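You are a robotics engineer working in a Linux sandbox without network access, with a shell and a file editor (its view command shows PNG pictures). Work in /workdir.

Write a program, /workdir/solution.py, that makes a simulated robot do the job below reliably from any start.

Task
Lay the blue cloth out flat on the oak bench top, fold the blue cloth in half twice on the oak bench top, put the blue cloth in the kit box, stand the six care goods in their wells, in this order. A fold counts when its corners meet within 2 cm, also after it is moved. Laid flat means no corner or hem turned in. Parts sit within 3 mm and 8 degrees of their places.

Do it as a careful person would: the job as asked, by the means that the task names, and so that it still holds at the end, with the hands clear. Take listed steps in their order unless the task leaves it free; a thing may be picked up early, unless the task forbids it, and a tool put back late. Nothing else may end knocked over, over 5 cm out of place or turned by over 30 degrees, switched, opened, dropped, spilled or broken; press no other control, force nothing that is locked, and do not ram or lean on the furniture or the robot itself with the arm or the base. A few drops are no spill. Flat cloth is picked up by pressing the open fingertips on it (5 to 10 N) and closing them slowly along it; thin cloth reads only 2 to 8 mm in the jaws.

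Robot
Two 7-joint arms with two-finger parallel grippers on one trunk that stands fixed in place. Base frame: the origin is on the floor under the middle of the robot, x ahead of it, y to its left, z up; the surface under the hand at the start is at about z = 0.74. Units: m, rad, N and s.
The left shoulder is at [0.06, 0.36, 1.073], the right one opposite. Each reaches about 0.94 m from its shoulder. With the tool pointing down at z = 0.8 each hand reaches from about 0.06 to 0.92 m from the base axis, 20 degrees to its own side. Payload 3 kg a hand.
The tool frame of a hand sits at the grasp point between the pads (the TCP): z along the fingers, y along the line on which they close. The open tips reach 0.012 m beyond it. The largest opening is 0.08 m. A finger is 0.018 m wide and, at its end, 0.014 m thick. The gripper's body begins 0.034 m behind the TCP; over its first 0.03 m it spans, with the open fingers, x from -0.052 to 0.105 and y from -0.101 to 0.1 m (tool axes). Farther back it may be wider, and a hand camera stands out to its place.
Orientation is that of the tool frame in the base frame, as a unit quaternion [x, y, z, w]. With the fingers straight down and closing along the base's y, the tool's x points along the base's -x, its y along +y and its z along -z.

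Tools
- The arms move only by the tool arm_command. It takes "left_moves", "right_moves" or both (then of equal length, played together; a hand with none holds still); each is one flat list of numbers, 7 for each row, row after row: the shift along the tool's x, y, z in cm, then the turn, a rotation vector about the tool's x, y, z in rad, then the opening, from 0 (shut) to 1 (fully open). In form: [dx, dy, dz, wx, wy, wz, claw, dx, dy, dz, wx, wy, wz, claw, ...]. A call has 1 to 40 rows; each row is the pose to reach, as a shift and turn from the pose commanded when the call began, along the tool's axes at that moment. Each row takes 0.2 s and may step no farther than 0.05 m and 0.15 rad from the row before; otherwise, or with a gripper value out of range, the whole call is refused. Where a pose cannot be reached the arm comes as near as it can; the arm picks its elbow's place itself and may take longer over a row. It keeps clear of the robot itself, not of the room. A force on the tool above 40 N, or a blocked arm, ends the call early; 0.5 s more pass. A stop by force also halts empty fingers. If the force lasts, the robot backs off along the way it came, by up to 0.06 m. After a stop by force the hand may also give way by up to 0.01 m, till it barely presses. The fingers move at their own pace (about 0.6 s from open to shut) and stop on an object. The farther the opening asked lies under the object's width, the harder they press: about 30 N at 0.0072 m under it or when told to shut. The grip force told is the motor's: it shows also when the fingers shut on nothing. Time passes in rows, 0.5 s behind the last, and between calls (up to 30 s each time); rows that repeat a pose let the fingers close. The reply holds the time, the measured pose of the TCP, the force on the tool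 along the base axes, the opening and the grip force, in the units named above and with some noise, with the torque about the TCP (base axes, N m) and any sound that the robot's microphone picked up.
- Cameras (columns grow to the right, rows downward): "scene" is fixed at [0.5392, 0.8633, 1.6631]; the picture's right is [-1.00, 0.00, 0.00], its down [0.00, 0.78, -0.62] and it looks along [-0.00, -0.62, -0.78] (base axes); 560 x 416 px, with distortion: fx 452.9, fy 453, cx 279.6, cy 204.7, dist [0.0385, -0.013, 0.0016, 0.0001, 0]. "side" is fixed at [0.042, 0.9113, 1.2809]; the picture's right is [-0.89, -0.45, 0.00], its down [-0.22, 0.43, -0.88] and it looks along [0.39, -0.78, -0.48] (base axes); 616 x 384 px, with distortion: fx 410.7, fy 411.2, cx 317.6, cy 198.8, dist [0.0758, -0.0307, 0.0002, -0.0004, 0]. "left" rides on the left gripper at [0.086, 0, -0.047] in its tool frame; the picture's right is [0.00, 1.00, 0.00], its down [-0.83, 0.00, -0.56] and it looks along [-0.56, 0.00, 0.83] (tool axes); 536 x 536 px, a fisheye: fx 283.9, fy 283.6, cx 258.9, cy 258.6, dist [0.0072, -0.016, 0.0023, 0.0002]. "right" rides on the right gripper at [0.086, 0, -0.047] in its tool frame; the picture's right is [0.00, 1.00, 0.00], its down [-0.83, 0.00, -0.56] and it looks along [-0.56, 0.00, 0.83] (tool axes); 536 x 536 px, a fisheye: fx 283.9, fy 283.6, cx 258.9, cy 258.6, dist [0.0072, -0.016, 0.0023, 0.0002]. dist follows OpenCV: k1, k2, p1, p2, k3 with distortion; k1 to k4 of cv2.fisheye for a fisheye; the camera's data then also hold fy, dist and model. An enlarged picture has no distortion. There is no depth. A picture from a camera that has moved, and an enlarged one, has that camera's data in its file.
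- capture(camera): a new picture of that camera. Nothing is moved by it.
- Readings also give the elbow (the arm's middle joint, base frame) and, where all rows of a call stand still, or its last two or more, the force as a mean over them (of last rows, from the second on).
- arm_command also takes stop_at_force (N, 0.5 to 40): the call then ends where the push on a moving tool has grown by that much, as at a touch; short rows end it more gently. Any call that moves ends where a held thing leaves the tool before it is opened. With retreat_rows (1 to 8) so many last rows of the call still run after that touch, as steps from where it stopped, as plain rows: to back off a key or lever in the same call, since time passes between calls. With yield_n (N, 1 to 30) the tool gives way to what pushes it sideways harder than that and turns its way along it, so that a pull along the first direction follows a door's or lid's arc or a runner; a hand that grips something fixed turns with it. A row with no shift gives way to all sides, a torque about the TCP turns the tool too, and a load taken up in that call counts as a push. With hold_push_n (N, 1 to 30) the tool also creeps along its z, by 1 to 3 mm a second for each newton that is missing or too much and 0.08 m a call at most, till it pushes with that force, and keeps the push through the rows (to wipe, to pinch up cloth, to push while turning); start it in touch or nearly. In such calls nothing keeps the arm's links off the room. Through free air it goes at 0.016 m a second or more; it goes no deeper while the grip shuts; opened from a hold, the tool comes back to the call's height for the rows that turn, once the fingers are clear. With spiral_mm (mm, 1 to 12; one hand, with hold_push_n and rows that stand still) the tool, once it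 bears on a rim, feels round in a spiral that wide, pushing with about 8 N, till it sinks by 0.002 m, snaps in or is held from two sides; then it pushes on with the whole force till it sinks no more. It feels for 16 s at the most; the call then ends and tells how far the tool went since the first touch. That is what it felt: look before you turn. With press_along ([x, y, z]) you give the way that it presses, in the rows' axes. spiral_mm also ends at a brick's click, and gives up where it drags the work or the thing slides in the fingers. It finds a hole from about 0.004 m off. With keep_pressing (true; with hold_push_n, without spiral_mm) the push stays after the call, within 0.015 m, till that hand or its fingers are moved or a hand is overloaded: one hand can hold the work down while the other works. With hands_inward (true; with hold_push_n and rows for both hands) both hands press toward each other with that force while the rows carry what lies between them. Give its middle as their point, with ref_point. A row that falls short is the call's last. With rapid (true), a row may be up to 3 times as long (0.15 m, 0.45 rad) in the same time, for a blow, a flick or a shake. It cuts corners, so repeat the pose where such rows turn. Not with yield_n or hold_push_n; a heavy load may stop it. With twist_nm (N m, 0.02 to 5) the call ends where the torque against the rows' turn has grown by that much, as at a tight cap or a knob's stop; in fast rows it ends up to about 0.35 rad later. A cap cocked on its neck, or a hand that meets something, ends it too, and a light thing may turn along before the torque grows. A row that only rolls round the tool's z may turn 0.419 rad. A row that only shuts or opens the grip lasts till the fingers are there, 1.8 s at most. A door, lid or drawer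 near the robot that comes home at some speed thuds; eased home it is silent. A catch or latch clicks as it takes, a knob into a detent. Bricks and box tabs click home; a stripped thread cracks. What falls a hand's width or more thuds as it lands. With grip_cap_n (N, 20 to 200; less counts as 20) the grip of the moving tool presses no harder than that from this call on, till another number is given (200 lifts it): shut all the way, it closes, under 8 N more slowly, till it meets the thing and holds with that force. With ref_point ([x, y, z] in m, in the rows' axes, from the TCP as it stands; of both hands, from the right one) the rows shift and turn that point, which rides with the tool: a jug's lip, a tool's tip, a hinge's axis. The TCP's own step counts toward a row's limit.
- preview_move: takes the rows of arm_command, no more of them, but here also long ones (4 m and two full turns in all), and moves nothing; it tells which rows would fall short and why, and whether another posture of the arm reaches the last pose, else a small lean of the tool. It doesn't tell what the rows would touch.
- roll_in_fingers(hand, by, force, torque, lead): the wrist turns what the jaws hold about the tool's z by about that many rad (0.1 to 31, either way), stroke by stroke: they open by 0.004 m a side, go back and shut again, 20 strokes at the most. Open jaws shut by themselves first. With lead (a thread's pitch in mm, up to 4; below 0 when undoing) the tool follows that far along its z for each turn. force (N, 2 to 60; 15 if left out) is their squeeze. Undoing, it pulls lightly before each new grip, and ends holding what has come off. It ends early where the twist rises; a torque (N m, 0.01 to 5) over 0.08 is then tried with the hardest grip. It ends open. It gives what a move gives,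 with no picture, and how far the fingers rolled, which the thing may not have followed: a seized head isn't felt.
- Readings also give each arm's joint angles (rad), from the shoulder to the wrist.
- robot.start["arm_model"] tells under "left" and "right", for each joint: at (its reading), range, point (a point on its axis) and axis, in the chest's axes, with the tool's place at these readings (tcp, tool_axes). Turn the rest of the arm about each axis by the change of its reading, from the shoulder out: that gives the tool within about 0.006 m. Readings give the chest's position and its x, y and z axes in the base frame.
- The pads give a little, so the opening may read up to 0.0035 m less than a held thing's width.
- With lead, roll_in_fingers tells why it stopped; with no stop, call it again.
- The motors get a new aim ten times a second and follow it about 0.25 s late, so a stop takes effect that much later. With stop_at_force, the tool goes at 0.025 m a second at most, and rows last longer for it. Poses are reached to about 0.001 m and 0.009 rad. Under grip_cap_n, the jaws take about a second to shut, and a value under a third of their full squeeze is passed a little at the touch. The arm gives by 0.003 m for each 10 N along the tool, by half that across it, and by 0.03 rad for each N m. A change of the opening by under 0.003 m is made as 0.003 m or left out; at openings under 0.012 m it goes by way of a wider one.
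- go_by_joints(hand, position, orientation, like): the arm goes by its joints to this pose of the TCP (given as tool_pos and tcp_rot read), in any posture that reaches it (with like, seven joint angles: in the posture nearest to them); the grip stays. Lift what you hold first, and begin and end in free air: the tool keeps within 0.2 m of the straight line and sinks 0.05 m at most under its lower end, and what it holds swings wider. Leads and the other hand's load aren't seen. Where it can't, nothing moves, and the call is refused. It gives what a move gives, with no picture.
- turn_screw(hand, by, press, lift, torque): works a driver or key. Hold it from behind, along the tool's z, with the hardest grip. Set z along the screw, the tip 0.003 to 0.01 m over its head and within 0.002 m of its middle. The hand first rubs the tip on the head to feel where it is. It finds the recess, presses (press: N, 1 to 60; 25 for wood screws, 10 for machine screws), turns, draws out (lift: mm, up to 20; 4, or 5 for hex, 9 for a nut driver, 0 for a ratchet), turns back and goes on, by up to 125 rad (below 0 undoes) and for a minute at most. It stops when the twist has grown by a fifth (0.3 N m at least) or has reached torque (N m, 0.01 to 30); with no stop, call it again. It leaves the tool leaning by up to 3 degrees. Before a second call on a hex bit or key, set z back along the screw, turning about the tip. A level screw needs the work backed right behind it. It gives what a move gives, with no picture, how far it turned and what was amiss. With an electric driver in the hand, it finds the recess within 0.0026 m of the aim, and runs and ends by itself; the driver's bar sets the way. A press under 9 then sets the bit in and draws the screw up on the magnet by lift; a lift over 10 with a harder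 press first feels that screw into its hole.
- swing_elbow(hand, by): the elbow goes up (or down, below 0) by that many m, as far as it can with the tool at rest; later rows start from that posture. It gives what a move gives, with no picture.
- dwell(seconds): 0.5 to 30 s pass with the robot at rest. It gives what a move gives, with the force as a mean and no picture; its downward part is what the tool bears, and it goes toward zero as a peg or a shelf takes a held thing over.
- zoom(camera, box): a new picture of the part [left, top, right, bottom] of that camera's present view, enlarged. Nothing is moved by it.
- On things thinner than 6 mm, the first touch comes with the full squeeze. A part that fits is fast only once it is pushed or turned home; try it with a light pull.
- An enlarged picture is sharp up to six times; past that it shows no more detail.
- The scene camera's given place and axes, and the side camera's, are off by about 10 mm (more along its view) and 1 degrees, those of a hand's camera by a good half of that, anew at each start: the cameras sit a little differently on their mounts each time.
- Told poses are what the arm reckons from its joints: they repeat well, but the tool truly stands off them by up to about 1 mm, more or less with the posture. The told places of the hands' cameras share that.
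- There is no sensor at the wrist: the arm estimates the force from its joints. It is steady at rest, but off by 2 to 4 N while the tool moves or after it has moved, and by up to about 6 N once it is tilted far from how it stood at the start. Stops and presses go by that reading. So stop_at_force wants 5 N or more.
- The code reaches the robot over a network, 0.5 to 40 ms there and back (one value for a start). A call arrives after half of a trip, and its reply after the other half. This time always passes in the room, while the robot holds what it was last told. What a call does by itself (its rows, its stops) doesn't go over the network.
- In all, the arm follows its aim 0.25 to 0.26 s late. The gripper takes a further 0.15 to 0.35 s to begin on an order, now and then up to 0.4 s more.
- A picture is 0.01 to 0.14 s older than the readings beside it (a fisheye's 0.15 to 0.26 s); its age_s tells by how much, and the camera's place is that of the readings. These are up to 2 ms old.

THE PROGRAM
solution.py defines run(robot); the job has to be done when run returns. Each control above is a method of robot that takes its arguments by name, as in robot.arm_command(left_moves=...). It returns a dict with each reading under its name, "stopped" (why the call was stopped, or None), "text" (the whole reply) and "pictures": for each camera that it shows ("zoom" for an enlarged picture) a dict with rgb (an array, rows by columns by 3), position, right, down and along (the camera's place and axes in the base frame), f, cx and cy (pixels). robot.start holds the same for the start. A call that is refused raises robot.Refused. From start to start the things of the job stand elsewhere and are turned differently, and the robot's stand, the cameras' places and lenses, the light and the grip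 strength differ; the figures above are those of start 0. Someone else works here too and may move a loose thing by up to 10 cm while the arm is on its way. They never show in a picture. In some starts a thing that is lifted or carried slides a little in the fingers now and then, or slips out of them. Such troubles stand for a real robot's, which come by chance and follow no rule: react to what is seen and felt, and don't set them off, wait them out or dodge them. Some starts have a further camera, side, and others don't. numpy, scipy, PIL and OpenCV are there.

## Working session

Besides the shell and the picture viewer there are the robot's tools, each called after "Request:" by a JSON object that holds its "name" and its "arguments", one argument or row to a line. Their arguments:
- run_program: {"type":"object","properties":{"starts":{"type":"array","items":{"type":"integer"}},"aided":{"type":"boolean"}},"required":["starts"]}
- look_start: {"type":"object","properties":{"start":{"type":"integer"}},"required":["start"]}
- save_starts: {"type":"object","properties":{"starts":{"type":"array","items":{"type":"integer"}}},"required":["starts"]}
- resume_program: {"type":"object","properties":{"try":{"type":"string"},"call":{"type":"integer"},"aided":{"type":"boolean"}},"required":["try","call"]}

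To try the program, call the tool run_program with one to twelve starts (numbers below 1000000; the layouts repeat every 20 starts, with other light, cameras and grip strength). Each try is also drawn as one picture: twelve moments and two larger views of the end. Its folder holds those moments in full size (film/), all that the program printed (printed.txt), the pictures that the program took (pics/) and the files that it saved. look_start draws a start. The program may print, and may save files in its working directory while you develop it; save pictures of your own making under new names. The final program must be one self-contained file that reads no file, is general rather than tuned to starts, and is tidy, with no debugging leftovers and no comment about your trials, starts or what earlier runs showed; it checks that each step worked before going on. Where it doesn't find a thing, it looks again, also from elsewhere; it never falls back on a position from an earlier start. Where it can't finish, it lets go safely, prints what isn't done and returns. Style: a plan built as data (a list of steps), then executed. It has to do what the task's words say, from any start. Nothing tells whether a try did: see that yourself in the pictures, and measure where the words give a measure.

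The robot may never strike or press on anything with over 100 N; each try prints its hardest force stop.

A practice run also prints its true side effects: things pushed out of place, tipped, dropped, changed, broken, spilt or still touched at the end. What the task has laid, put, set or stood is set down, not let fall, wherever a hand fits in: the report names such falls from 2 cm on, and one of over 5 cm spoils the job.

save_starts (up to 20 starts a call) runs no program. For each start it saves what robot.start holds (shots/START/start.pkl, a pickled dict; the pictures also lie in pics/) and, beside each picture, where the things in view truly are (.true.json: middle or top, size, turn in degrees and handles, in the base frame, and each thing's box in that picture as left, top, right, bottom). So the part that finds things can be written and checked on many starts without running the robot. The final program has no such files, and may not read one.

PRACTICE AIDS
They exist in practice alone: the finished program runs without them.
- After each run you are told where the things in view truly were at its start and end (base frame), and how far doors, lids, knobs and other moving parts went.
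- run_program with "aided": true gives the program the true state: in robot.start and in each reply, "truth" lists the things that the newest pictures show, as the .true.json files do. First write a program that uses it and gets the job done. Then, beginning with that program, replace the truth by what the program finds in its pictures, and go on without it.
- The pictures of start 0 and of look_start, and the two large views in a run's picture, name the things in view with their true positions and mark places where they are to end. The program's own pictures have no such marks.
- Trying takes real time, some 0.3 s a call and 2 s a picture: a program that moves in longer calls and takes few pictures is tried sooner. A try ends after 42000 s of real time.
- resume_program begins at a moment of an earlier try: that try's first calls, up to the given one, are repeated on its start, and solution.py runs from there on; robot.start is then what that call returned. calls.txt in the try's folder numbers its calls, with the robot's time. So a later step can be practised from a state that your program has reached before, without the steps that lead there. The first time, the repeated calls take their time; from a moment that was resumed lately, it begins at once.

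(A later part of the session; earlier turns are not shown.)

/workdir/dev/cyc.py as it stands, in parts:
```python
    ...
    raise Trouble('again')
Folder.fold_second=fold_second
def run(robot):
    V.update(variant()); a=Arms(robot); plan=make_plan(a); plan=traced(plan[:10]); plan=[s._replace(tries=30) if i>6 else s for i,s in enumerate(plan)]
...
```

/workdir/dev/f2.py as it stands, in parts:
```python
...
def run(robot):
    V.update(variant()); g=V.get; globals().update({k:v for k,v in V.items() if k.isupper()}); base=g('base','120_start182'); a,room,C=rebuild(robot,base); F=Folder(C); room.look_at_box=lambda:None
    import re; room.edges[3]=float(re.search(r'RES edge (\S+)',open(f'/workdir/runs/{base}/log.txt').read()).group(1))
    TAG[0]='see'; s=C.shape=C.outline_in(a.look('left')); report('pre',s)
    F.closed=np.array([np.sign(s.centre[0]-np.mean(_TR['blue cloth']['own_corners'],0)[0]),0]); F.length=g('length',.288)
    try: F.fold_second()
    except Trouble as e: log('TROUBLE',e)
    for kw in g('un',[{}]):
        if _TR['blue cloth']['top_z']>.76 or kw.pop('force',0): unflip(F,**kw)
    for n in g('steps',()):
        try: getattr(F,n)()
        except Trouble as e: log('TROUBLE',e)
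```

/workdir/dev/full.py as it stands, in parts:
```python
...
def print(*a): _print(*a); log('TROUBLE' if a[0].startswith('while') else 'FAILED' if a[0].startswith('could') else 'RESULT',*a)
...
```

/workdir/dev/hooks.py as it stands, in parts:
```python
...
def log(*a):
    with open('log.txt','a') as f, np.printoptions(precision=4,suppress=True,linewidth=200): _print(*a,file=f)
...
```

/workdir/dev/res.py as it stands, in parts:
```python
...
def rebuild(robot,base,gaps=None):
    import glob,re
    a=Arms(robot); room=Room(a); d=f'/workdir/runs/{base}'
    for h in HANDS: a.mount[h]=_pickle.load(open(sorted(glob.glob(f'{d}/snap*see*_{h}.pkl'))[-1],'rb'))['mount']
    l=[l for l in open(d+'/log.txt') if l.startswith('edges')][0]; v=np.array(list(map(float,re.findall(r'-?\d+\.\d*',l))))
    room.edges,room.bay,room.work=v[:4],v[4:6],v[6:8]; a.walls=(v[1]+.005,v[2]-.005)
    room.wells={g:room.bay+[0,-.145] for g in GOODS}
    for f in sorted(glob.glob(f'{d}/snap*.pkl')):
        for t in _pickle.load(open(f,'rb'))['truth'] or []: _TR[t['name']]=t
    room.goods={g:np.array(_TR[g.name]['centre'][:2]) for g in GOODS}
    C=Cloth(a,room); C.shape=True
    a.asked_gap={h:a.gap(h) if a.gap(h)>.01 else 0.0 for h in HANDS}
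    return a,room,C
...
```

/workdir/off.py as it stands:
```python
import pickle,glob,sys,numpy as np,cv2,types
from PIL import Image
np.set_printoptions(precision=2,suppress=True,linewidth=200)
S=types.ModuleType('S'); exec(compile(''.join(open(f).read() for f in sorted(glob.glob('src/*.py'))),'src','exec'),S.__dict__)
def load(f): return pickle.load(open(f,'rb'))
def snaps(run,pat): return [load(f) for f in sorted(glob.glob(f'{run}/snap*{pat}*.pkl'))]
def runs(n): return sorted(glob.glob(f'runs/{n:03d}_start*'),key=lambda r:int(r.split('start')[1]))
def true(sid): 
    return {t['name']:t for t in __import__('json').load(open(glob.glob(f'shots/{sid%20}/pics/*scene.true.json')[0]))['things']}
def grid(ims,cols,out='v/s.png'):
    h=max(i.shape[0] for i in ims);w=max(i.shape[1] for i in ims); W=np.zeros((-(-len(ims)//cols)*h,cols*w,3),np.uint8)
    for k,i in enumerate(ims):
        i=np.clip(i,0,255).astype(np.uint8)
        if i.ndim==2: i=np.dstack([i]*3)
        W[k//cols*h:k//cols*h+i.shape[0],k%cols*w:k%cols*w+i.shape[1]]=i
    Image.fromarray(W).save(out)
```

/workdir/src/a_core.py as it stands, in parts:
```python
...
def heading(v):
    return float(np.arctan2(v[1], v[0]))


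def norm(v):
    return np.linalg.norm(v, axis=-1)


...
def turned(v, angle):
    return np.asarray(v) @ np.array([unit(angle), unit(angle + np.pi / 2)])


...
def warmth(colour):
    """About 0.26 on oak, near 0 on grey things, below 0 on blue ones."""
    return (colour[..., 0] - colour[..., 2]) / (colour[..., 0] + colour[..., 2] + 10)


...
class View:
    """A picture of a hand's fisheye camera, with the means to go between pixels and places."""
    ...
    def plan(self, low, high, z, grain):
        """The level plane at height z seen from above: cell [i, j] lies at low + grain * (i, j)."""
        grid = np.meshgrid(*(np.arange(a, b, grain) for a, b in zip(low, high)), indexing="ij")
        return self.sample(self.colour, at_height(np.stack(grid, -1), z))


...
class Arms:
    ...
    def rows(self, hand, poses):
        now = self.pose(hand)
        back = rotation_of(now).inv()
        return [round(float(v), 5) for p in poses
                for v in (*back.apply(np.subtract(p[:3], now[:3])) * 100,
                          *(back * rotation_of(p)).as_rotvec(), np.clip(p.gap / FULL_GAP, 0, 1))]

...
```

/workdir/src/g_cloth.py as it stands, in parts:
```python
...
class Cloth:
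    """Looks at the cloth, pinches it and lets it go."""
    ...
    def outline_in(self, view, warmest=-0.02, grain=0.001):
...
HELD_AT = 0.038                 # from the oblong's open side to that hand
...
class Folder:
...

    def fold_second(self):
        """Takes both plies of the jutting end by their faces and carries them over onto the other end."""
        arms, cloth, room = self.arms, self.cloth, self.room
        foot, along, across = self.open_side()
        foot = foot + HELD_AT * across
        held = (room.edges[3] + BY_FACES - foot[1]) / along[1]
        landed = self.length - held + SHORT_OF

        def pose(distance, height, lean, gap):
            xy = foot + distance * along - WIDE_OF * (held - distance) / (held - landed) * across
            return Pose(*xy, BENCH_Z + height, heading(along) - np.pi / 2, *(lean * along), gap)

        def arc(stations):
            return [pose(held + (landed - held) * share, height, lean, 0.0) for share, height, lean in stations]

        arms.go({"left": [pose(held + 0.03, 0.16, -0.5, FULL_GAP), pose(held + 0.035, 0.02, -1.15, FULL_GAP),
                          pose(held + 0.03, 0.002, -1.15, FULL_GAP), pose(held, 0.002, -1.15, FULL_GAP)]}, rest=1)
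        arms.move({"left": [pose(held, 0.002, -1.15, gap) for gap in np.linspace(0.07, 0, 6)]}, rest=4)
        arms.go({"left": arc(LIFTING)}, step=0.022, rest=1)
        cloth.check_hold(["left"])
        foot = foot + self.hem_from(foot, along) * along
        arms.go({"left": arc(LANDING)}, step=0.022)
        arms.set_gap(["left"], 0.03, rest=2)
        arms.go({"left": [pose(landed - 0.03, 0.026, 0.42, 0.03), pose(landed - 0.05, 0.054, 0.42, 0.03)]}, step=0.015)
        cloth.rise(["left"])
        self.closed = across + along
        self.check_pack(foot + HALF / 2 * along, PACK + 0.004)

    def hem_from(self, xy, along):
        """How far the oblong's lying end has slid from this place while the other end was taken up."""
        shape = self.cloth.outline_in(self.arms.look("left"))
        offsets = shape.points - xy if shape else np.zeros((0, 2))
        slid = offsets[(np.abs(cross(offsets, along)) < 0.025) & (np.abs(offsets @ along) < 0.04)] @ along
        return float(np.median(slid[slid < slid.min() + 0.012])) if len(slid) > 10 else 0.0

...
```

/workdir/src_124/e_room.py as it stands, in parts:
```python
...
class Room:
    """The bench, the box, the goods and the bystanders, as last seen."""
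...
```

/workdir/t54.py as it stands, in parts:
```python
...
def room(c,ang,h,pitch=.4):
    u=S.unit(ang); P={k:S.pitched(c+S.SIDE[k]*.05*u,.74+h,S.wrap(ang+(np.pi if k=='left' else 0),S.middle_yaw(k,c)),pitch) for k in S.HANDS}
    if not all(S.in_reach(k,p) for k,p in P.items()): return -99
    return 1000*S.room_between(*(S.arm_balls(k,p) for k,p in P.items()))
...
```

```bash
cd /workdir; grep -E "SHAPE|TROUB|HEM" runs/125_start182/log.txt | cut -c1-200; cat > t83.py <<'E'
from off import *
import re
# t83.py px runs.. : per run a row of its snaps (plan views; raw for close ones)
N=int(sys.argv[1]); rows=[]
for r in sys.argv[2:]:
  for d in runs(int(r)):
    row=[]
    for f in sorted(glob.glob(d+'/snap*.pkl'))[1:]:
        s=load(f); v=S.View(s['pic'],s['mount']); c=s['cloth']
        if v.origin[2]<.95: im=cv2.resize(np.clip(v.colour*1.15,0,255).astype(np.uint8)[60:,30:506],(N,N),interpolation=cv2.INTER_AREA)
        else:
            if not c: continue
            m=np.array(c['centre'][:2]); h=.12; g=2*h/N
            im=v.plan(m-h,m+h,.746,g)[:N,:N]; b=S.warmth(im)<-.2; med=np.median(im[b],0); im=np.clip((im-med)*2.5+[90,130,190],0,255).astype(np.uint8); im=np.ascontiguousarray(im[::-1,::-1])
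            for q in c['own_corners']:
                ij=N-(np.array(q[:2])-m+h)/g; cv2.circle(im,(int(ij[1]),int(ij[0])),2,(255,0,0),-1)
            q=np.array(c['own_corners']); cv2.putText(im,f"gap {S.norm(q[:,None]-q).max()*1000:.0f} top {c['top_z']}",(2,N-4),0,.45,(0,0,0),1)
        cv2.putText(im,f'{r} {f.split("/")[-1][4:-4]}',(2,12),0,.42,(0,0,0),1); row.append(im)
    rows.append(row)
cols=max(map(len,rows)); per=max(1,1900//N//cols)
grid(sum((r+[np.zeros((N,N,3),np.uint8)]*(cols-len(r)) for r in rows),[]),cols*min(per,len(rows)))
E
python3 t83.py 330 125
```

```text
SHAPE pre area 0.457 frame [143 267] miss 7 | open 0.5 top 0.754 [282   6 287  12 279 290] [[-3, 138, -7], [0, -144, 1], [3, -141, 5], [1, 146, 1]]
HEM -2 [68 -2  0 60]
SHAPE f2 area 0.249 frame [145 150] miss 10 | open 0.26 top 0.769 [10  2 12 13  9 12] [[1, 2, 7], [-3, 2, -2], [-1, 3, -2], [3, -8, -2]]
SHAPE 0 area 0.263 frame [148 164] miss 21 | open 0.27 top 0.769 [35  3 13 33 38 13] [[-16, -21, 2], [1, 10, -1], [3, 12, 0], [10, 0, -1]]
SHAPE un area 0.263 frame [148 164] miss 21 | open 0.27 top 0.769 [35  3 13 33 38 13] [[-16, -21, 2], [1, 10, -1], [3, 12, 0], [10, 0, -1]]
SHAPE 1 area 0.3 frame [157 178] miss 42 | open 0.31 top 0.765 [84  1 23 67 85 23] [[-35, -48, 2], [11, 23, -1], [12, 23, 0], [12, 1, -1]]
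SHAPE un area 0.3 frame [157 178] miss 42 | open 0.31 top 0.765 [84  1 23 67 85 23] [[-35, -48, 2], [11, 23, -1], [12, 23, 0], [12, 1, -1]]
```

View /workdir/v/s.png

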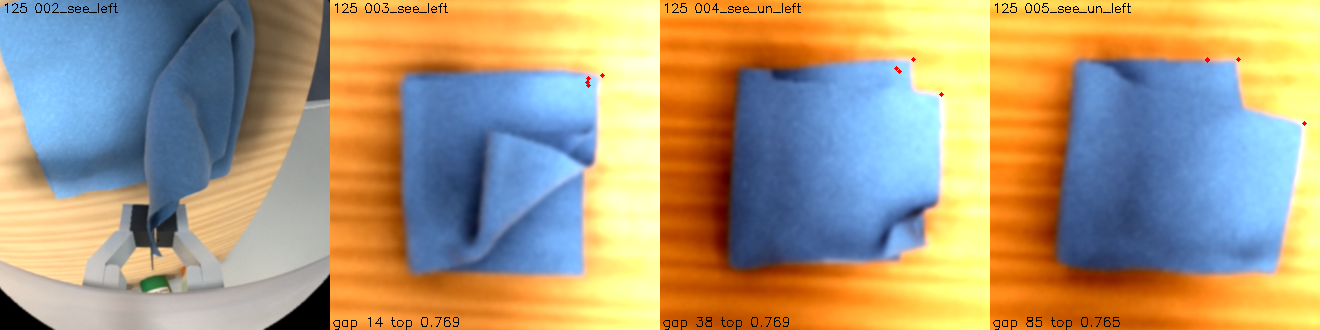

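```bash
cd /workdir; printf '%s\n' "un=[],HELD_AT=.055,steps=['smooth_pack']" "un=[],HELD_AT=.068,steps=['smooth_pack']" "un=[],LIFTING=((.04,.03,-.75),(.2,.08,-.1),(.45,.105,.6),(.65,.10,.95),(.85,.075,.6))" > queue.txt
```

```text
(no output)
```

Request:
{"name": "resume_program", "arguments": {
  "try": "120_start182",
  "call": 151,
  "aided": true
}}

```text
start 182: the program ran to its end; ended at 335 s after 17 calls; force stops 0; side effects: none; picture: runs/126_start182/film.png
truly, at the start (base frame, m): blue cloth middle [0.53, 0.279, 0.759], its own corners [[0.459, 0.334, 0.76], [0.521, 0.277, 0.74], [0.5, 0.222, 0.742], [0.576, 0.364, 0.741]], 26% lying open; oak bench top top [0.59, -0.09, 0.74], turned -90.0 degrees; kit box top [0.5, -0.268, 0.744], turned -90.0 degrees; teal wash bottle middle [0.283, -0.321, 0.775], turned 44.0 degrees; yellow wax stick middle [0.377, -0.058, 0.768], turned -34.0 degrees; pink polish jar middle [0.299, -0.205, 0.761], turned 108.0 degrees; red dusting brush middle [0.355, -0.404, 0.768], turned 11.0 degrees; green silk reel middle [0.36, -0.578, 0.763], turned 87.0 degrees; purple pearl vial middle [0.33, -0.513, 0.765], turned -81.0 degrees; navy kit box middle [0.5, -0.32, 0.753], turned -90.0 degrees; purple seed bead jar middle [0.875, 0.23, 0.782], turned -81.0 degrees; green seed bead jar middle [0.885, 0.32, 0.782], turned -90.0 degrees; orange seed bead jar middle [0.87, 0.41, 0.782], turned -99.0 degrees
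truly, at the end (base frame, m): blue cloth middle [0.497, 0.305, 0.744], its own corners [[0.564, 0.239, 0.748], [0.56, 0.241, 0.741], [0.561, 0.243, 0.741], [0.57, 0.234, 0.741]], 27% lying open; oak bench top top [0.59, -0.09, 0.74], turned -90.0 degrees; kit box top [0.5, -0.268, 0.744], turned -90.0 degrees; teal wash bottle middle [0.283, -0.321, 0.775], turned 44.0 degrees; yellow wax stick middle [0.502, -0.54, 0.768], turned -100.0 degrees; pink polish jar middle [0.299, -0.205, 0.761], turned 108.0 degrees; red dusting brush middle [0.355, -0.404, 0.768], turned 11.0 degrees; green silk reel middle [0.36, -0.578, 0.763], turned 87.0 degrees; purple pearl vial middle [0.33, -0.513, 0.765], turned -81.0 degrees; navy kit box middle [0.5, -0.32, 0.753], turned -90.0 degrees
```

Request:
{"name": "resume_program", "arguments": {
  "try": "120_start182",
  "call": 151,
  "aided": true
}}

```text
start 182: the program ran to its end; ended at 341 s after 17 calls; force stops 0; side effects: none; picture: runs/127_start182/film.png
truly, at the start (base frame, m): blue cloth middle [0.53, 0.279, 0.759], its own corners [[0.459, 0.334, 0.76], [0.521, 0.277, 0.74], [0.5, 0.222, 0.742], [0.576, 0.364, 0.741]], 26% lying open; oak bench top top [0.59, -0.09, 0.74], turned -90.0 degrees; kit box top [0.5, -0.268, 0.744], turned -90.0 degrees; teal wash bottle middle [0.283, -0.321, 0.775], turned 44.0 degrees; yellow wax stick middle [0.377, -0.058, 0.768], turned -34.0 degrees; pink polish jar middle [0.299, -0.205, 0.761], turned 108.0 degrees; red dusting brush middle [0.355, -0.404, 0.768], turned 11.0 degrees; green silk reel middle [0.36, -0.578, 0.763], turned 87.0 degrees; purple pearl vial middle [0.33, -0.513, 0.765], turned -81.0 degrees; navy kit box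 middle [0.5, -0.32, 0.753], turned -90.0 degrees; purple seed bead jar middle [0.875, 0.23, 0.782], turned -81.0 degrees; green seed bead jar middle [0.885, 0.32, 0.782], turned -90.0 degrees; orange seed bead jar middle [0.87, 0.41, 0.782], turned -99.0 degrees
truly, at the end (base frame, m): blue cloth middle [0.497, 0.305, 0.744], its own corners [[0.564, 0.24, 0.749], [0.56, 0.241, 0.741], [0.561, 0.243, 0.741], [0.57, 0.235, 0.741]], 27% lying open; oak bench top top [0.59, -0.09, 0.74], turned -90.0 degrees; kit box top [0.5, -0.268, 0.744], turned -90.0 degrees; teal wash bottle middle [0.283, -0.321, 0.775], turned 44.0 degrees; yellow wax stick middle [0.502, -0.54, 0.768], turned -100.0 degrees; pink polish jar middle [0.299, -0.205, 0.761], turned 108.0 degrees; red dusting brush middle [0.355, -0.404, 0.768], turned 11.0 degrees; green silk reel middle [0.36, -0.578, 0.763], turned 87.0 degrees; purple pearl vial middle [0.33, -0.513, 0.765], turned -81.0 degrees; navy kit box middle [0.5, -0.32, 0.753], turned -90.0 degrees
```

Request:
{"name": "resume_program", "arguments": {
  "try": "120_start182",
  "call": 151,
  "aided": true
}}

```text
start 182: the program ran to its end; ended at 330 s after 11 calls; force stops 0; side effects: none; picture: runs/128_start182/film.png
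truly, at the start (base frame, m): blue cloth middle [0.53, 0.279, 0.759], its own corners [[0.459, 0.334, 0.76], [0.521, 0.277, 0.74], [0.5, 0.222, 0.742], [0.576, 0.364, 0.741]], 26% lying open; oak bench top top [0.59, -0.09, 0.74], turned -90.0 degrees; kit box top [0.5, -0.268, 0.744], turned -90.0 degrees; teal wash bottle middle [0.283, -0.321, 0.775], turned 44.0 degrees; yellow wax stick middle [0.377, -0.058, 0.768], turned -34.0 degrees; pink polish jar middle [0.299, -0.205, 0.761], turned 108.0 degrees; red dusting brush middle [0.355, -0.404, 0.768], turned 11.0 degrees; green silk reel middle [0.36, -0.578, 0.763], turned 87.0 degrees; purple pearl vial middle [0.33, -0.513, 0.765], turned -81.0 degrees; navy kit box middle [0.5, -0.32, 0.753], turned -90.0 degrees; purple seed bead jar middle [0.875, 0.23, 0.782], turned -81.0 degrees; green seed bead jar middle [0.885, 0.32, 0.782], turned -90.0 degrees; orange seed bead jar middle [0.87, 0.41, 0.782], turned -99.0 degrees
truly, at the end (base frame, m): blue cloth middle [0.501, 0.309, 0.745], its own corners [[0.566, 0.242, 0.747], [0.56, 0.241, 0.741], [0.561, 0.242, 0.741], [0.569, 0.234, 0.741]], 26% lying open; oak bench top top [0.59, -0.09, 0.74], turned -90.0 degrees; kit box top [0.5, -0.268, 0.744], turned -90.0 degrees; teal wash bottle middle [0.283, -0.321, 0.775], turned 44.0 degrees; yellow wax stick middle [0.502, -0.54, 0.768], turned -100.0 degrees; pink polish jar middle [0.299, -0.205, 0.761], turned 108.0 degrees; red dusting brush middle [0.355, -0.404, 0.768], turned 11.0 degrees; green silk reel middle [0.36, -0.578, 0.763], turned 87.0 degrees; purple pearl vial middle [0.33, -0.513, 0.765], turned -81.0 degrees; navy kit box middle [0.5, -0.32, 0.753], turned -90.0 degrees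; purple seed bead jar middle [0.875, 0.23, 0.782], turned -81.0 degrees
```

```bash
cd /workdir; grep -hE "VARI|SHAPE [fs]|TROUB|HEM" runs/12[678]_start182/log.txt | cut -c1-200; python3 t83.py 300 126 127 128
```

```text
VARIANT un=[],HELD_AT=.055,steps=['smooth_pack']
HEM -1 [77 -2  0 52]
SHAPE f2 area 0.26 frame [146 151] miss 12 | open 0.27 top 0.758 [ 8  2 12 10  8 12] [[0, 1, 5], [-4, 2, -2], [-3, 4, -2], [6, -5, -2]]
SHAPE sm area 0.259 frame [146 150] miss 12 | open 0.27 top 0.758 [ 8  2 12 10  8 12] [[0, 0, 5], [-4, 2, -2], [-3, 4, -2], [6, -5, -2]]
VARIANT un=[],HELD_AT=.068,steps=['smooth_pack']
HEM -2 [65 -2  0 40]
SHAPE f2 area 0.259 frame [147 149] miss 11 | open 0.27 top 0.757 [ 8  2 11 10  9 10] [[0, 0, 6], [-3, 1, -2], [-2, 3, -2], [5, -5, -2]]
SHAPE sm area 0.259 frame [146 150] miss 11 | open 0.27 top 0.757 [ 8  2 12 11  9 11] [[0, 0, 6], [-4, 1, -2], [-3, 3, -2], [6, -5, -2]]
VARIANT un=[],LIFTING=((.04,.03,-.75),(.2,.08,-.1),(.45,.105,.6),(.65,.10,.95),(.85,.075,.6))
HEM 0 [53 -1  0 42]
SHAPE f2 area 0.252 frame [146 151] miss 9 | open 0.26 top 0.772 [ 8  1 11 10  7 11] [[2, 2, 4], [-4, 1, -2], [-3, 2, -2], [5, -6, -2]]
```

View /workdir/v/s.png

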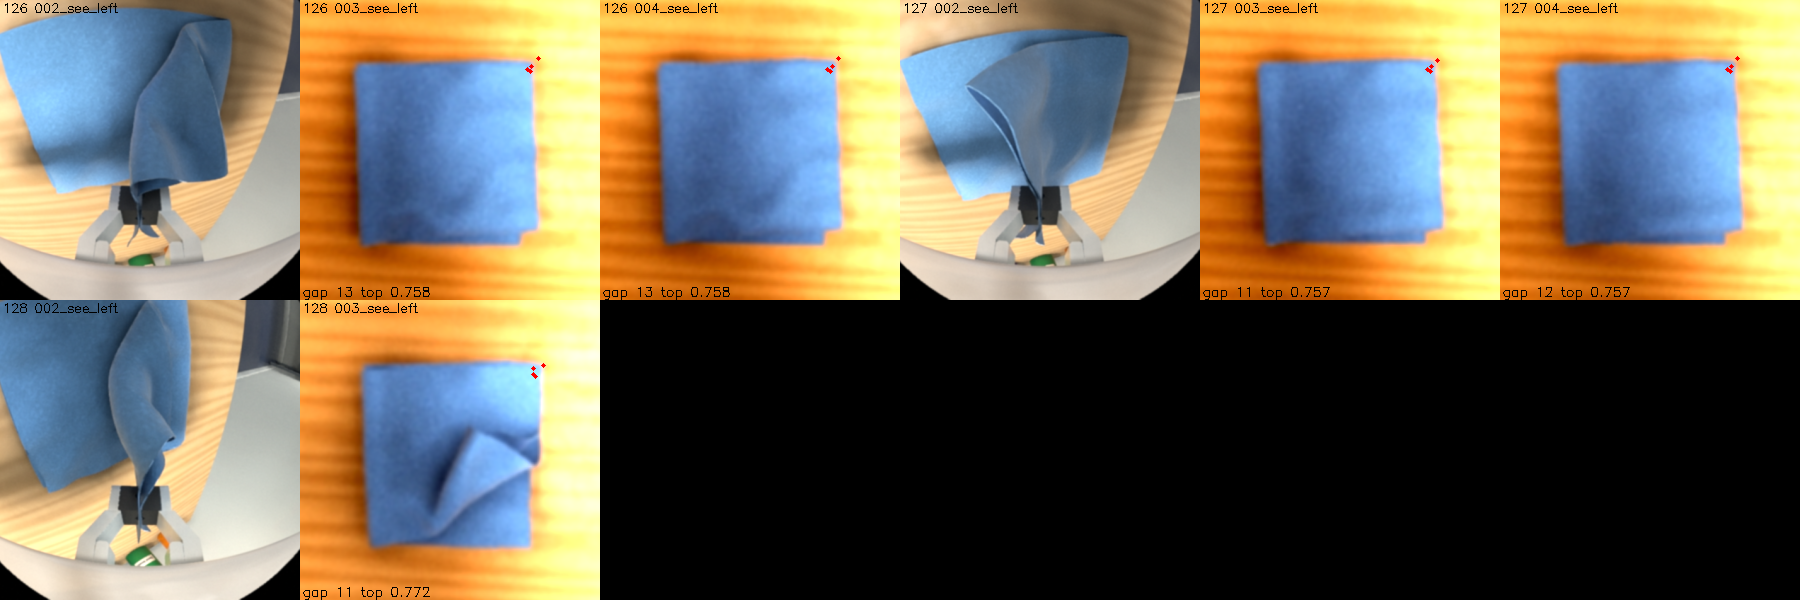

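```bash
cd /workdir; printf '%s\n' "un=[],HELD_AT=.082,steps=['smooth_pack']" "un=[],HELD_AT=.096,steps=['smooth_pack']" > queue.txt; cat > t84.py <<'E'
from off import *
import json,os
out=[]
for f,first in pickle.load(open('v/packs.pkl','rb')):
    p=json.load(open(f[:-3]+'json')); p['rgb']=np.array(Image.open(f).convert('RGB'))
    v=S.View(p); room=S.Room(None); o=v.origin[:2]; room.edges=np.array([o[0]-.25,o[0]+.25,o[1]-.25,o[1]+.25]); room.bay=np.array([5.,5]); room.wells={0:np.array([5.,4])}
    s=S.Cloth(None,room).outline_in(v); low=s.centre-.11
    out.append((f,first,low,s.points,v.plan(low,low+.2195,.742,.001)))
pickle.dump(out,open('v/packplans.pkl','wb')); print(len(out))
E
(python3 t84.py > v/t84.log 2>&1 &)
```

```text
(no output)
```

Request:
{"name": "resume_program", "arguments": {
  "try": "120_start182",
  "call": 151,
  "aided": true
}}

```text
start 182: the program ran to its end; ended at 336 s after 17 calls; force stops 0; side effects: none; picture: runs/129_start182/film.png
truly, at the start (base frame, m): blue cloth middle [0.53, 0.279, 0.759], its own corners [[0.459, 0.334, 0.76], [0.521, 0.277, 0.74], [0.5, 0.222, 0.742], [0.576, 0.364, 0.741]], 26% lying open; oak bench top top [0.59, -0.09, 0.74], turned -90.0 degrees; kit box top [0.5, -0.268, 0.744], turned -90.0 degrees; teal wash bottle middle [0.283, -0.321, 0.775], turned 44.0 degrees; yellow wax stick middle [0.377, -0.058, 0.768], turned -34.0 degrees; pink polish jar middle [0.299, -0.205, 0.761], turned 108.0 degrees; red dusting brush middle [0.355, -0.404, 0.768], turned 11.0 degrees; green silk reel middle [0.36, -0.578, 0.763], turned 87.0 degrees; purple pearl vial middle [0.33, -0.513, 0.765], turned -81.0 degrees; navy kit box middle [0.5, -0.32, 0.753], turned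 -90.0 degrees; purple seed bead jar middle [0.875, 0.23, 0.782], turned -81.0 degrees; green seed bead jar middle [0.885, 0.32, 0.782], turned -90.0 degrees; orange seed bead jar middle [0.87, 0.41, 0.782], turned -99.0 degrees
truly, at the end (base frame, m): blue cloth middle [0.496, 0.307, 0.744], its own corners [[0.564, 0.242, 0.747], [0.56, 0.241, 0.741], [0.562, 0.244, 0.743], [0.497, 0.301, 0.743]], 26% lying open; oak bench top top [0.59, -0.09, 0.74], turned -90.0 degrees; kit box top [0.5, -0.268, 0.744], turned -90.0 degrees; teal wash bottle middle [0.283, -0.321, 0.775], turned 44.0 degrees; yellow wax stick middle [0.502, -0.54, 0.768], turned -100.0 degrees; pink polish jar middle [0.299, -0.205, 0.761], turned 108.0 degrees; red dusting brush middle [0.355, -0.404, 0.768], turned 11.0 degrees; green silk reel middle [0.36, -0.578, 0.763], turned 87.0 degrees; purple pearl vial middle [0.33, -0.513, 0.765], turned -81.0 degrees; navy kit box middle [0.5, -0.32, 0.753], turned -90.0 degrees
```

Request:
{"name": "resume_program", "arguments": {
  "try": "120_start182",
  "call": 151,
  "aided": true
}}

```text
start 182: the program ran to its end; ended at 340 s after 17 calls; force stops 0; side effects: none; picture: runs/130_start182/film.png
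truly, at the start (base frame, m): blue cloth middle [0.53, 0.279, 0.759], its own corners [[0.459, 0.334, 0.76], [0.521, 0.277, 0.74], [0.5, 0.222, 0.742], [0.576, 0.364, 0.741]], 26% lying open; oak bench top top [0.59, -0.09, 0.74], turned -90.0 degrees; kit box top [0.5, -0.268, 0.744], turned -90.0 degrees; teal wash bottle middle [0.283, -0.321, 0.775], turned 44.0 degrees; yellow wax stick middle [0.377, -0.058, 0.768], turned -34.0 degrees; pink polish jar middle [0.299, -0.205, 0.761], turned 108.0 degrees; red dusting brush middle [0.355, -0.404, 0.768], turned 11.0 degrees; green silk reel middle [0.36, -0.578, 0.763], turned 87.0 degrees; purple pearl vial middle [0.33, -0.513, 0.765], turned -81.0 degrees; navy kit box middle [0.5, -0.32, 0.753], turned -90.0 degrees; purple seed bead jar middle [0.875, 0.23, 0.782], turned -81.0 degrees; green seed bead jar middle [0.885, 0.32, 0.782], turned -90.0 degrees; orange seed bead jar middle [0.87, 0.41, 0.782], turned -99.0 degrees
truly, at the end (base frame, m): blue cloth middle [0.495, 0.308, 0.744], its own corners [[0.562, 0.242, 0.745], [0.56, 0.243, 0.741], [0.562, 0.245, 0.743], [0.487, 0.295, 0.742]], 26% lying open; oak bench top top [0.59, -0.09, 0.74], turned -90.0 degrees; kit box top [0.5, -0.268, 0.744], turned -90.0 degrees; teal wash bottle middle [0.283, -0.321, 0.775], turned 44.0 degrees; yellow wax stick middle [0.502, -0.54, 0.768], turned -100.0 degrees; pink polish jar middle [0.299, -0.205, 0.761], turned 108.0 degrees; red dusting brush middle [0.355, -0.404, 0.768], turned 11.0 degrees; green silk reel middle [0.36, -0.578, 0.763], turned 87.0 degrees; purple pearl vial middle [0.33, -0.513, 0.765], turned -81.0 degrees; navy kit box middle [0.5, -0.32, 0.753], turned -90.0 degrees
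```

```bash
cd /workdir; cat v/t84.log; grep -hE "VARI|SHAPE [fs]|TROUB|HEM" runs/1{29,30}_start182/log.txt | cut -c1-200; python3 t83.py 300 129 130
```

```text
252
VARIANT un=[],HELD_AT=.082,steps=['smooth_pack']
HEM -1 [59 -2  0 70]
SHAPE f2 area 0.253 frame [148 148] miss 10 | open 0.26 top 0.759 [ 6  4 86 88  3 87] [[17, -15, 3], [15, -16, -3], [17, -13, 0], [-48, 44, -1]]
SHAPE sm area 0.253 frame [147 148] miss 10 | open 0.26 top 0.759 [ 7  4 86 89  4 87] [[18, -15, 4], [14, -16, -2], [16, -13, 0], [-49, 44, 0]]
VARIANT un=[],HELD_AT=.096,steps=['smooth_pack']
HEM 0 [42  0  2 72]
SHAPE f2 area 0.249 frame [147 148] miss 13 | open 0.26 top 0.757 [ 9  3 91 86 10 91] [[13, -15, 4], [20, -14, -2], [22, -12, 0], [-54, 39, -1]]
SHAPE sm area 0.253 frame [148 148] miss 11 | open 0.26 top 0.758 [ 4  3 90 91  3 89] [[19, -14, 2], [17, -13, -2], [19, -11, 0], [-56, 39, -1]]
```

View /workdir/v/s.png

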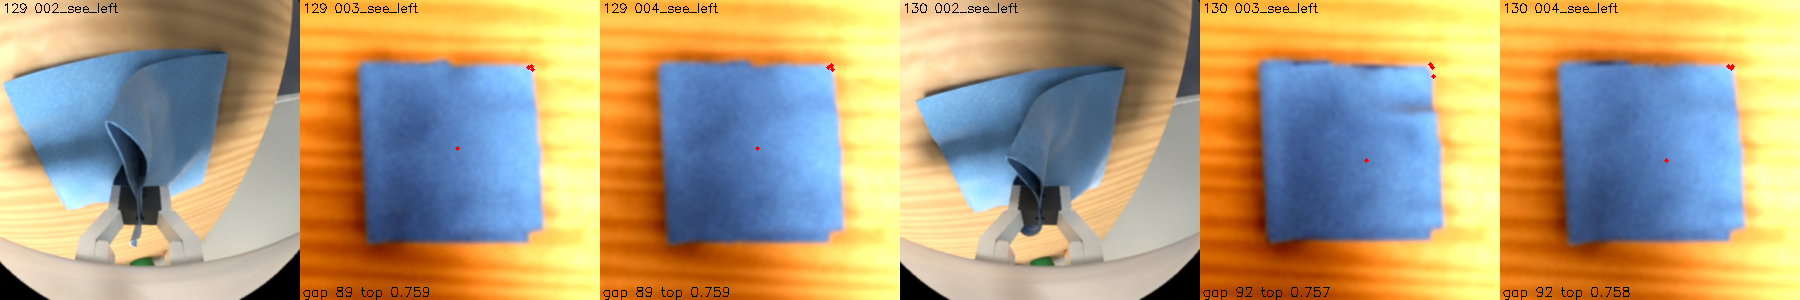

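```bash
cd /workdir; python3 - <<'E'
s=open('src/g_cloth.py').read()
a=s.index("    def fold_second(self):"); b=s.index("    def hem_from")
f=''.join(l[4:] if l.startswith('    ') else l for l in s[a:b].splitlines(True))
f=f.replace("def pose(distance, height, lean, gap):","def pose(distance, height, lean, gap, twist=0.):")
f=f.replace("heading(along) - np.pi / 2, *(lean * along), gap)","heading(along) - np.pi / 2 - side*twist, *(lean * turned(along,-side*twist)), gap)")
f=f.replace("height, lean, 0.0) for share, height, lean in stations","height, lean, 0.0, *tw) for share, height, lean, *tw in stations")
f=f.replace("    foot = foot + HELD_AT","    side=self.closed[0]\n    foot = foot + HELD_AT")
t=open('dev/f2.py').read()
open('dev/f2.py','w').write(f+"Folder.fold_second=fold_second\n"+t)
E
./build.sh res full f2; L="LIFTING=((.04,.03,-.75,0),(.25,.075,-.3,.4),(.5,.09,0.,.6),(.8,.07,.3,.45)),LANDING=((.97,.04,.42,.1),(1.,.023,.42,0))"; printf '%s\n' "un=[],HELD_AT=.038,$L" "un=[],HELD_AT=.082,$L" > queue.txt
cat > t85.py <<'E'
from off import *
D=pickle.load(open('v/packplans.pkl','rb')); R=[]
def feat(low,pts,plan,er=7):
    m=np.zeros(plan.shape[:2],np.uint8); cv2.fillPoly(m,[np.int32((pts-low)[:,::-1]/.001)],1); d=cv2.distanceTransform(m,cv2.DIST_L2,5)
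    L=np.log(plan.sum(2)+10); w=np.float32(d>3)
    def bl(s): return cv2.GaussianBlur(L*w,(0,0),s)/np.maximum(cv2.GaussianBlur(w,(0,0),s),1e-3)
    dog=np.abs(bl(1.5)-bl(5))*(d>er)
    return dog
for f,first,low,pts,plan in D:
    dog=feat(low,pts,plan); R.append((np.sort(dog.ravel())[-60],f,plan,dog))
R.sort(key=lambda r:-r[0]); print(np.array([r[0] for r in R])*100)
a,b,st=map(int,sys.argv[1:4]); ims=[]
for v,f,plan,dog in R[a:b:st]:
    m=S.warmth(plan)<-.2; im=np.clip((plan-np.median(plan[m],0))*2.5+[90,130,190],0,255).astype(np.uint8)[20:200,20:200][::-1,::-1].copy()
    cv2.putText(im,f'{f[5:8]}/{f[14:17]} {f.split("/")[-1][:3]} {v*100:.1f}',(2,11),0,.42,(0,0,0),1); ims.append(im)
grid(ims,10)
E
python3 t85.py 55 125 1; cp v/s.png v/s2.png
```

```text
attr? room min
attr? goods get
unused start_id
unused thing
[21.11 17.24 15.65 15.41 15.37 15.34 14.86 14.33 14.11 14.09 14.06 14.01 13.84 13.55 13.52 13.36 13.3  13.26 13.24 12.95 12.91 12.9  12.54 12.47 12.43 12.34 12.11 12.09 12.04 12.03 11.97 11.96 11.89
 11.7  11.7  11.55 11.51 11.41 11.37 11.22 11.15 11.12 11.06 10.93 10.73 10.72 10.65 10.6  10.4  10.24 10.23 10.22 10.17 10.14 10.06 10.06  9.99  9.9   9.89  9.88  9.87  9.86  9.68  9.66  9.64  9.54
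  9.5   9.43  9.43  9.4   9.31  9.26  9.24  9.15  9.14  9.13  9.11  9.09  8.95  8.84  8.74  8.55  8.45  8.43  7.87  7.83  7.8   7.6   7.33  7.08  6.91  6.76  6.66  5.92  5.53  5.42  5.06  4.93  4.88
  4.75  4.61  4.55  4.43  4.29  4.23  4.11  4.08  4.07  4.04  3.93  3.89  3.74  3.71  3.65  3.64  3.6   3.53  3.3   3.28  3.17  3.15  3.13  3.12  3.09  3.06  3.06  3.01  3.01  2.94  2.92  2.9   2.86
  2.86  2.82  2.82  2.82  2.79  2.78  2.76  2.75  2.75  2.73  2.73  2.72  2.72  2.72  2.72  2.72  2.72  2.69  2.69  2.69  2.68  2.66  2.66  2.62  2.61  2.61  2.6   2.59  2.58  2.58  2.57  2.56  2.55
  2.54  2.54  2.54  2.54  2.53  2.53  2.52  2.52  2.51  2.5   2.49  2.49  2.47  2.46  2.46  2.44  2.44  2.43  2.42  2.41  2.4   2.38  2.38  2.37  2.37  2.37  2.36  2.33  2.32  2.31  2.3   2.29  2.29
  2.29  2.28  2.28  2.26  2.26  2.25  2.23  2.23  2.22  2.22  2.21  2.2   2.2   2.19  2.19  2.19  2.17  2.17  2.17  2.16  2.14  2.14  2.14  2.13  2.11  2.09  2.09  2.07  2.05  2.05  2.03  2.02  2.02
  2.01  2.01  1.99  1.98  1.95  1.95  1.94  1.93  1.93  1.88  1.88  1.88  1.87  1.85  1.84  1.84  1.83  1.81  1.79  1.73  1.71]
```

Request:
{"name": "resume_program", "arguments": {
  "try": "120_start182",
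  "call": 151,
  "aided": true
}}

```text
start 182: the program ran to its end; ended at 329 s after 11 calls; force stops 0; side effects: none; picture: runs/131_start182/film.png
truly, at the start (base frame, m): blue cloth middle [0.53, 0.279, 0.759], its own corners [[0.459, 0.334, 0.76], [0.521, 0.277, 0.74], [0.5, 0.222, 0.742], [0.576, 0.364, 0.741]], 26% lying open; oak bench top top [0.59, -0.09, 0.74], turned -90.0 degrees; kit box top [0.5, -0.268, 0.744], turned -90.0 degrees; teal wash bottle middle [0.283, -0.321, 0.775], turned 44.0 degrees; yellow wax stick middle [0.377, -0.058, 0.768], turned -34.0 degrees; pink polish jar middle [0.299, -0.205, 0.761], turned 108.0 degrees; red dusting brush middle [0.355, -0.404, 0.768], turned 11.0 degrees; green silk reel middle [0.36, -0.578, 0.763], turned 87.0 degrees; purple pearl vial middle [0.33, -0.513, 0.765], turned -81.0 degrees; navy kit box middle [0.5, -0.32, 0.753], turned -90.0 degrees; purple seed bead jar middle [0.875, 0.23, 0.782], turned -81.0 degrees; green seed bead jar middle [0.885, 0.32, 0.782], turned -90.0 degrees; orange seed bead jar middle [0.87, 0.41, 0.782], turned -99.0 degrees
truly, at the end (base frame, m): blue cloth middle [0.503, 0.308, 0.746], its own corners [[0.563, 0.239, 0.752], [0.56, 0.24, 0.741], [0.561, 0.241, 0.741], [0.567, 0.231, 0.741]], 26% lying open; oak bench top top [0.59, -0.09, 0.74], turned -90.0 degrees; kit box top [0.5, -0.268, 0.744], turned -90.0 degrees; teal wash bottle middle [0.283, -0.321, 0.775], turned 44.0 degrees; yellow wax stick middle [0.502, -0.54, 0.768], turned -100.0 degrees; pink polish jar middle [0.299, -0.205, 0.761], turned 108.0 degrees; red dusting brush middle [0.355, -0.404, 0.768], turned 11.0 degrees; green silk reel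 middle [0.36, -0.578, 0.763], turned 87.0 degrees; purple pearl vial middle [0.33, -0.513, 0.765], turned -81.0 degrees; navy kit box middle [0.5, -0.32, 0.753], turned -90.0 degrees; purple seed bead jar middle [0.875, 0.23, 0.782], turned -81.0 degrees; green seed bead jar middle [0.885, 0.32, 0.782], turned -90.0 degrees
```

Request:
{"name": "resume_program", "arguments": {
  "try": "120_start182",
  "call": 151,
  "aided": true
}}

```text
start 182: the program ran to its end; ended at 324 s after 11 calls; force stops 0; side effects: none; picture: runs/132_start182/film.png
truly, at the start (base frame, m): blue cloth middle [0.53, 0.279, 0.759], its own corners [[0.459, 0.334, 0.76], [0.521, 0.277, 0.74], [0.5, 0.222, 0.742], [0.576, 0.364, 0.741]], 26% lying open; oak bench top top [0.59, -0.09, 0.74], turned -90.0 degrees; kit box top [0.5, -0.268, 0.744], turned -90.0 degrees; teal wash bottle middle [0.283, -0.321, 0.775], turned 44.0 degrees; yellow wax stick middle [0.377, -0.058, 0.768], turned -34.0 degrees; pink polish jar middle [0.299, -0.205, 0.761], turned 108.0 degrees; red dusting brush middle [0.355, -0.404, 0.768], turned 11.0 degrees; green silk reel middle [0.36, -0.578, 0.763], turned 87.0 degrees; purple pearl vial middle [0.33, -0.513, 0.765], turned -81.0 degrees; navy kit box middle [0.5, -0.32, 0.753], turned -90.0 degrees; purple seed bead jar middle [0.875, 0.23, 0.782], turned -81.0 degrees; green seed bead jar middle [0.885, 0.32, 0.782], turned -90.0 degrees; orange seed bead jar middle [0.87, 0.41, 0.782], turned -99.0 degrees
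truly, at the end (base frame, m): blue cloth middle [0.496, 0.309, 0.744], its own corners [[0.563, 0.246, 0.753], [0.56, 0.244, 0.741], [0.562, 0.246, 0.743], [0.526, 0.277, 0.742]], 26% lying open; oak bench top top [0.59, -0.09, 0.74], turned -90.0 degrees; kit box top [0.5, -0.268, 0.744], turned -90.0 degrees; teal wash bottle middle [0.283, -0.321, 0.775], turned 44.0 degrees; yellow wax stick middle [0.502, -0.54, 0.768], turned -100.0 degrees; pink polish jar middle [0.299, -0.205, 0.761], turned 108.0 degrees; red dusting brush middle [0.355, -0.404, 0.768], turned 11.0 degrees; green silk reel middle [0.36, -0.578, 0.763], turned 87.0 degrees; purple pearl vial middle [0.33, -0.513, 0.765], turned -81.0 degrees; navy kit box middle [0.5, -0.32, 0.753], turned -90.0 degrees
```

```bash
cd /workdir; grep -hE "VARI|SHAPE [fs]|TROUB|HEM" runs/13{1,2}_start182/log.txt | cut -c1-200; python3 t83.py 300 131 132
```

```text
VARIANT un=[],HELD_AT=.038,LIFTING=((.04,.03,-.75,0),(.25,.075,-.3,.4),(.5,.09,0.,.6),(.8,.07,.3,.45)),LANDING=((.97,.04,.42,.1),(1.,.023,.42,0))
HEM -2 [80 -2 -1 73]
SHAPE f2 area 0.248 frame [144 151] miss 10 | open 0.26 top 0.769 [11  1 11 14 11 11] [[0, 1, 8], [-3, 2, -3], [-2, 3, -3], [4, -7, -3]]
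VARIANT un=[],HELD_AT=.082,LIFTING=((.04,.03,-.75,0),(.25,.075,-.3,.4),(.5,.09,0.,.6),(.8,.07,.3,.45)),LANDING=((.97,.04,.42,.1),(1.,.023,.42,0))
HEM 1 [60  0  2 31]
SHAPE f2 area 0.255 frame [147 148] miss 11 | open 0.26 top 0.757 [12  3 47 49 10 47] [[10, -7, 8], [7, -9, -4], [9, -7, -2], [-27, 24, -3]]
```

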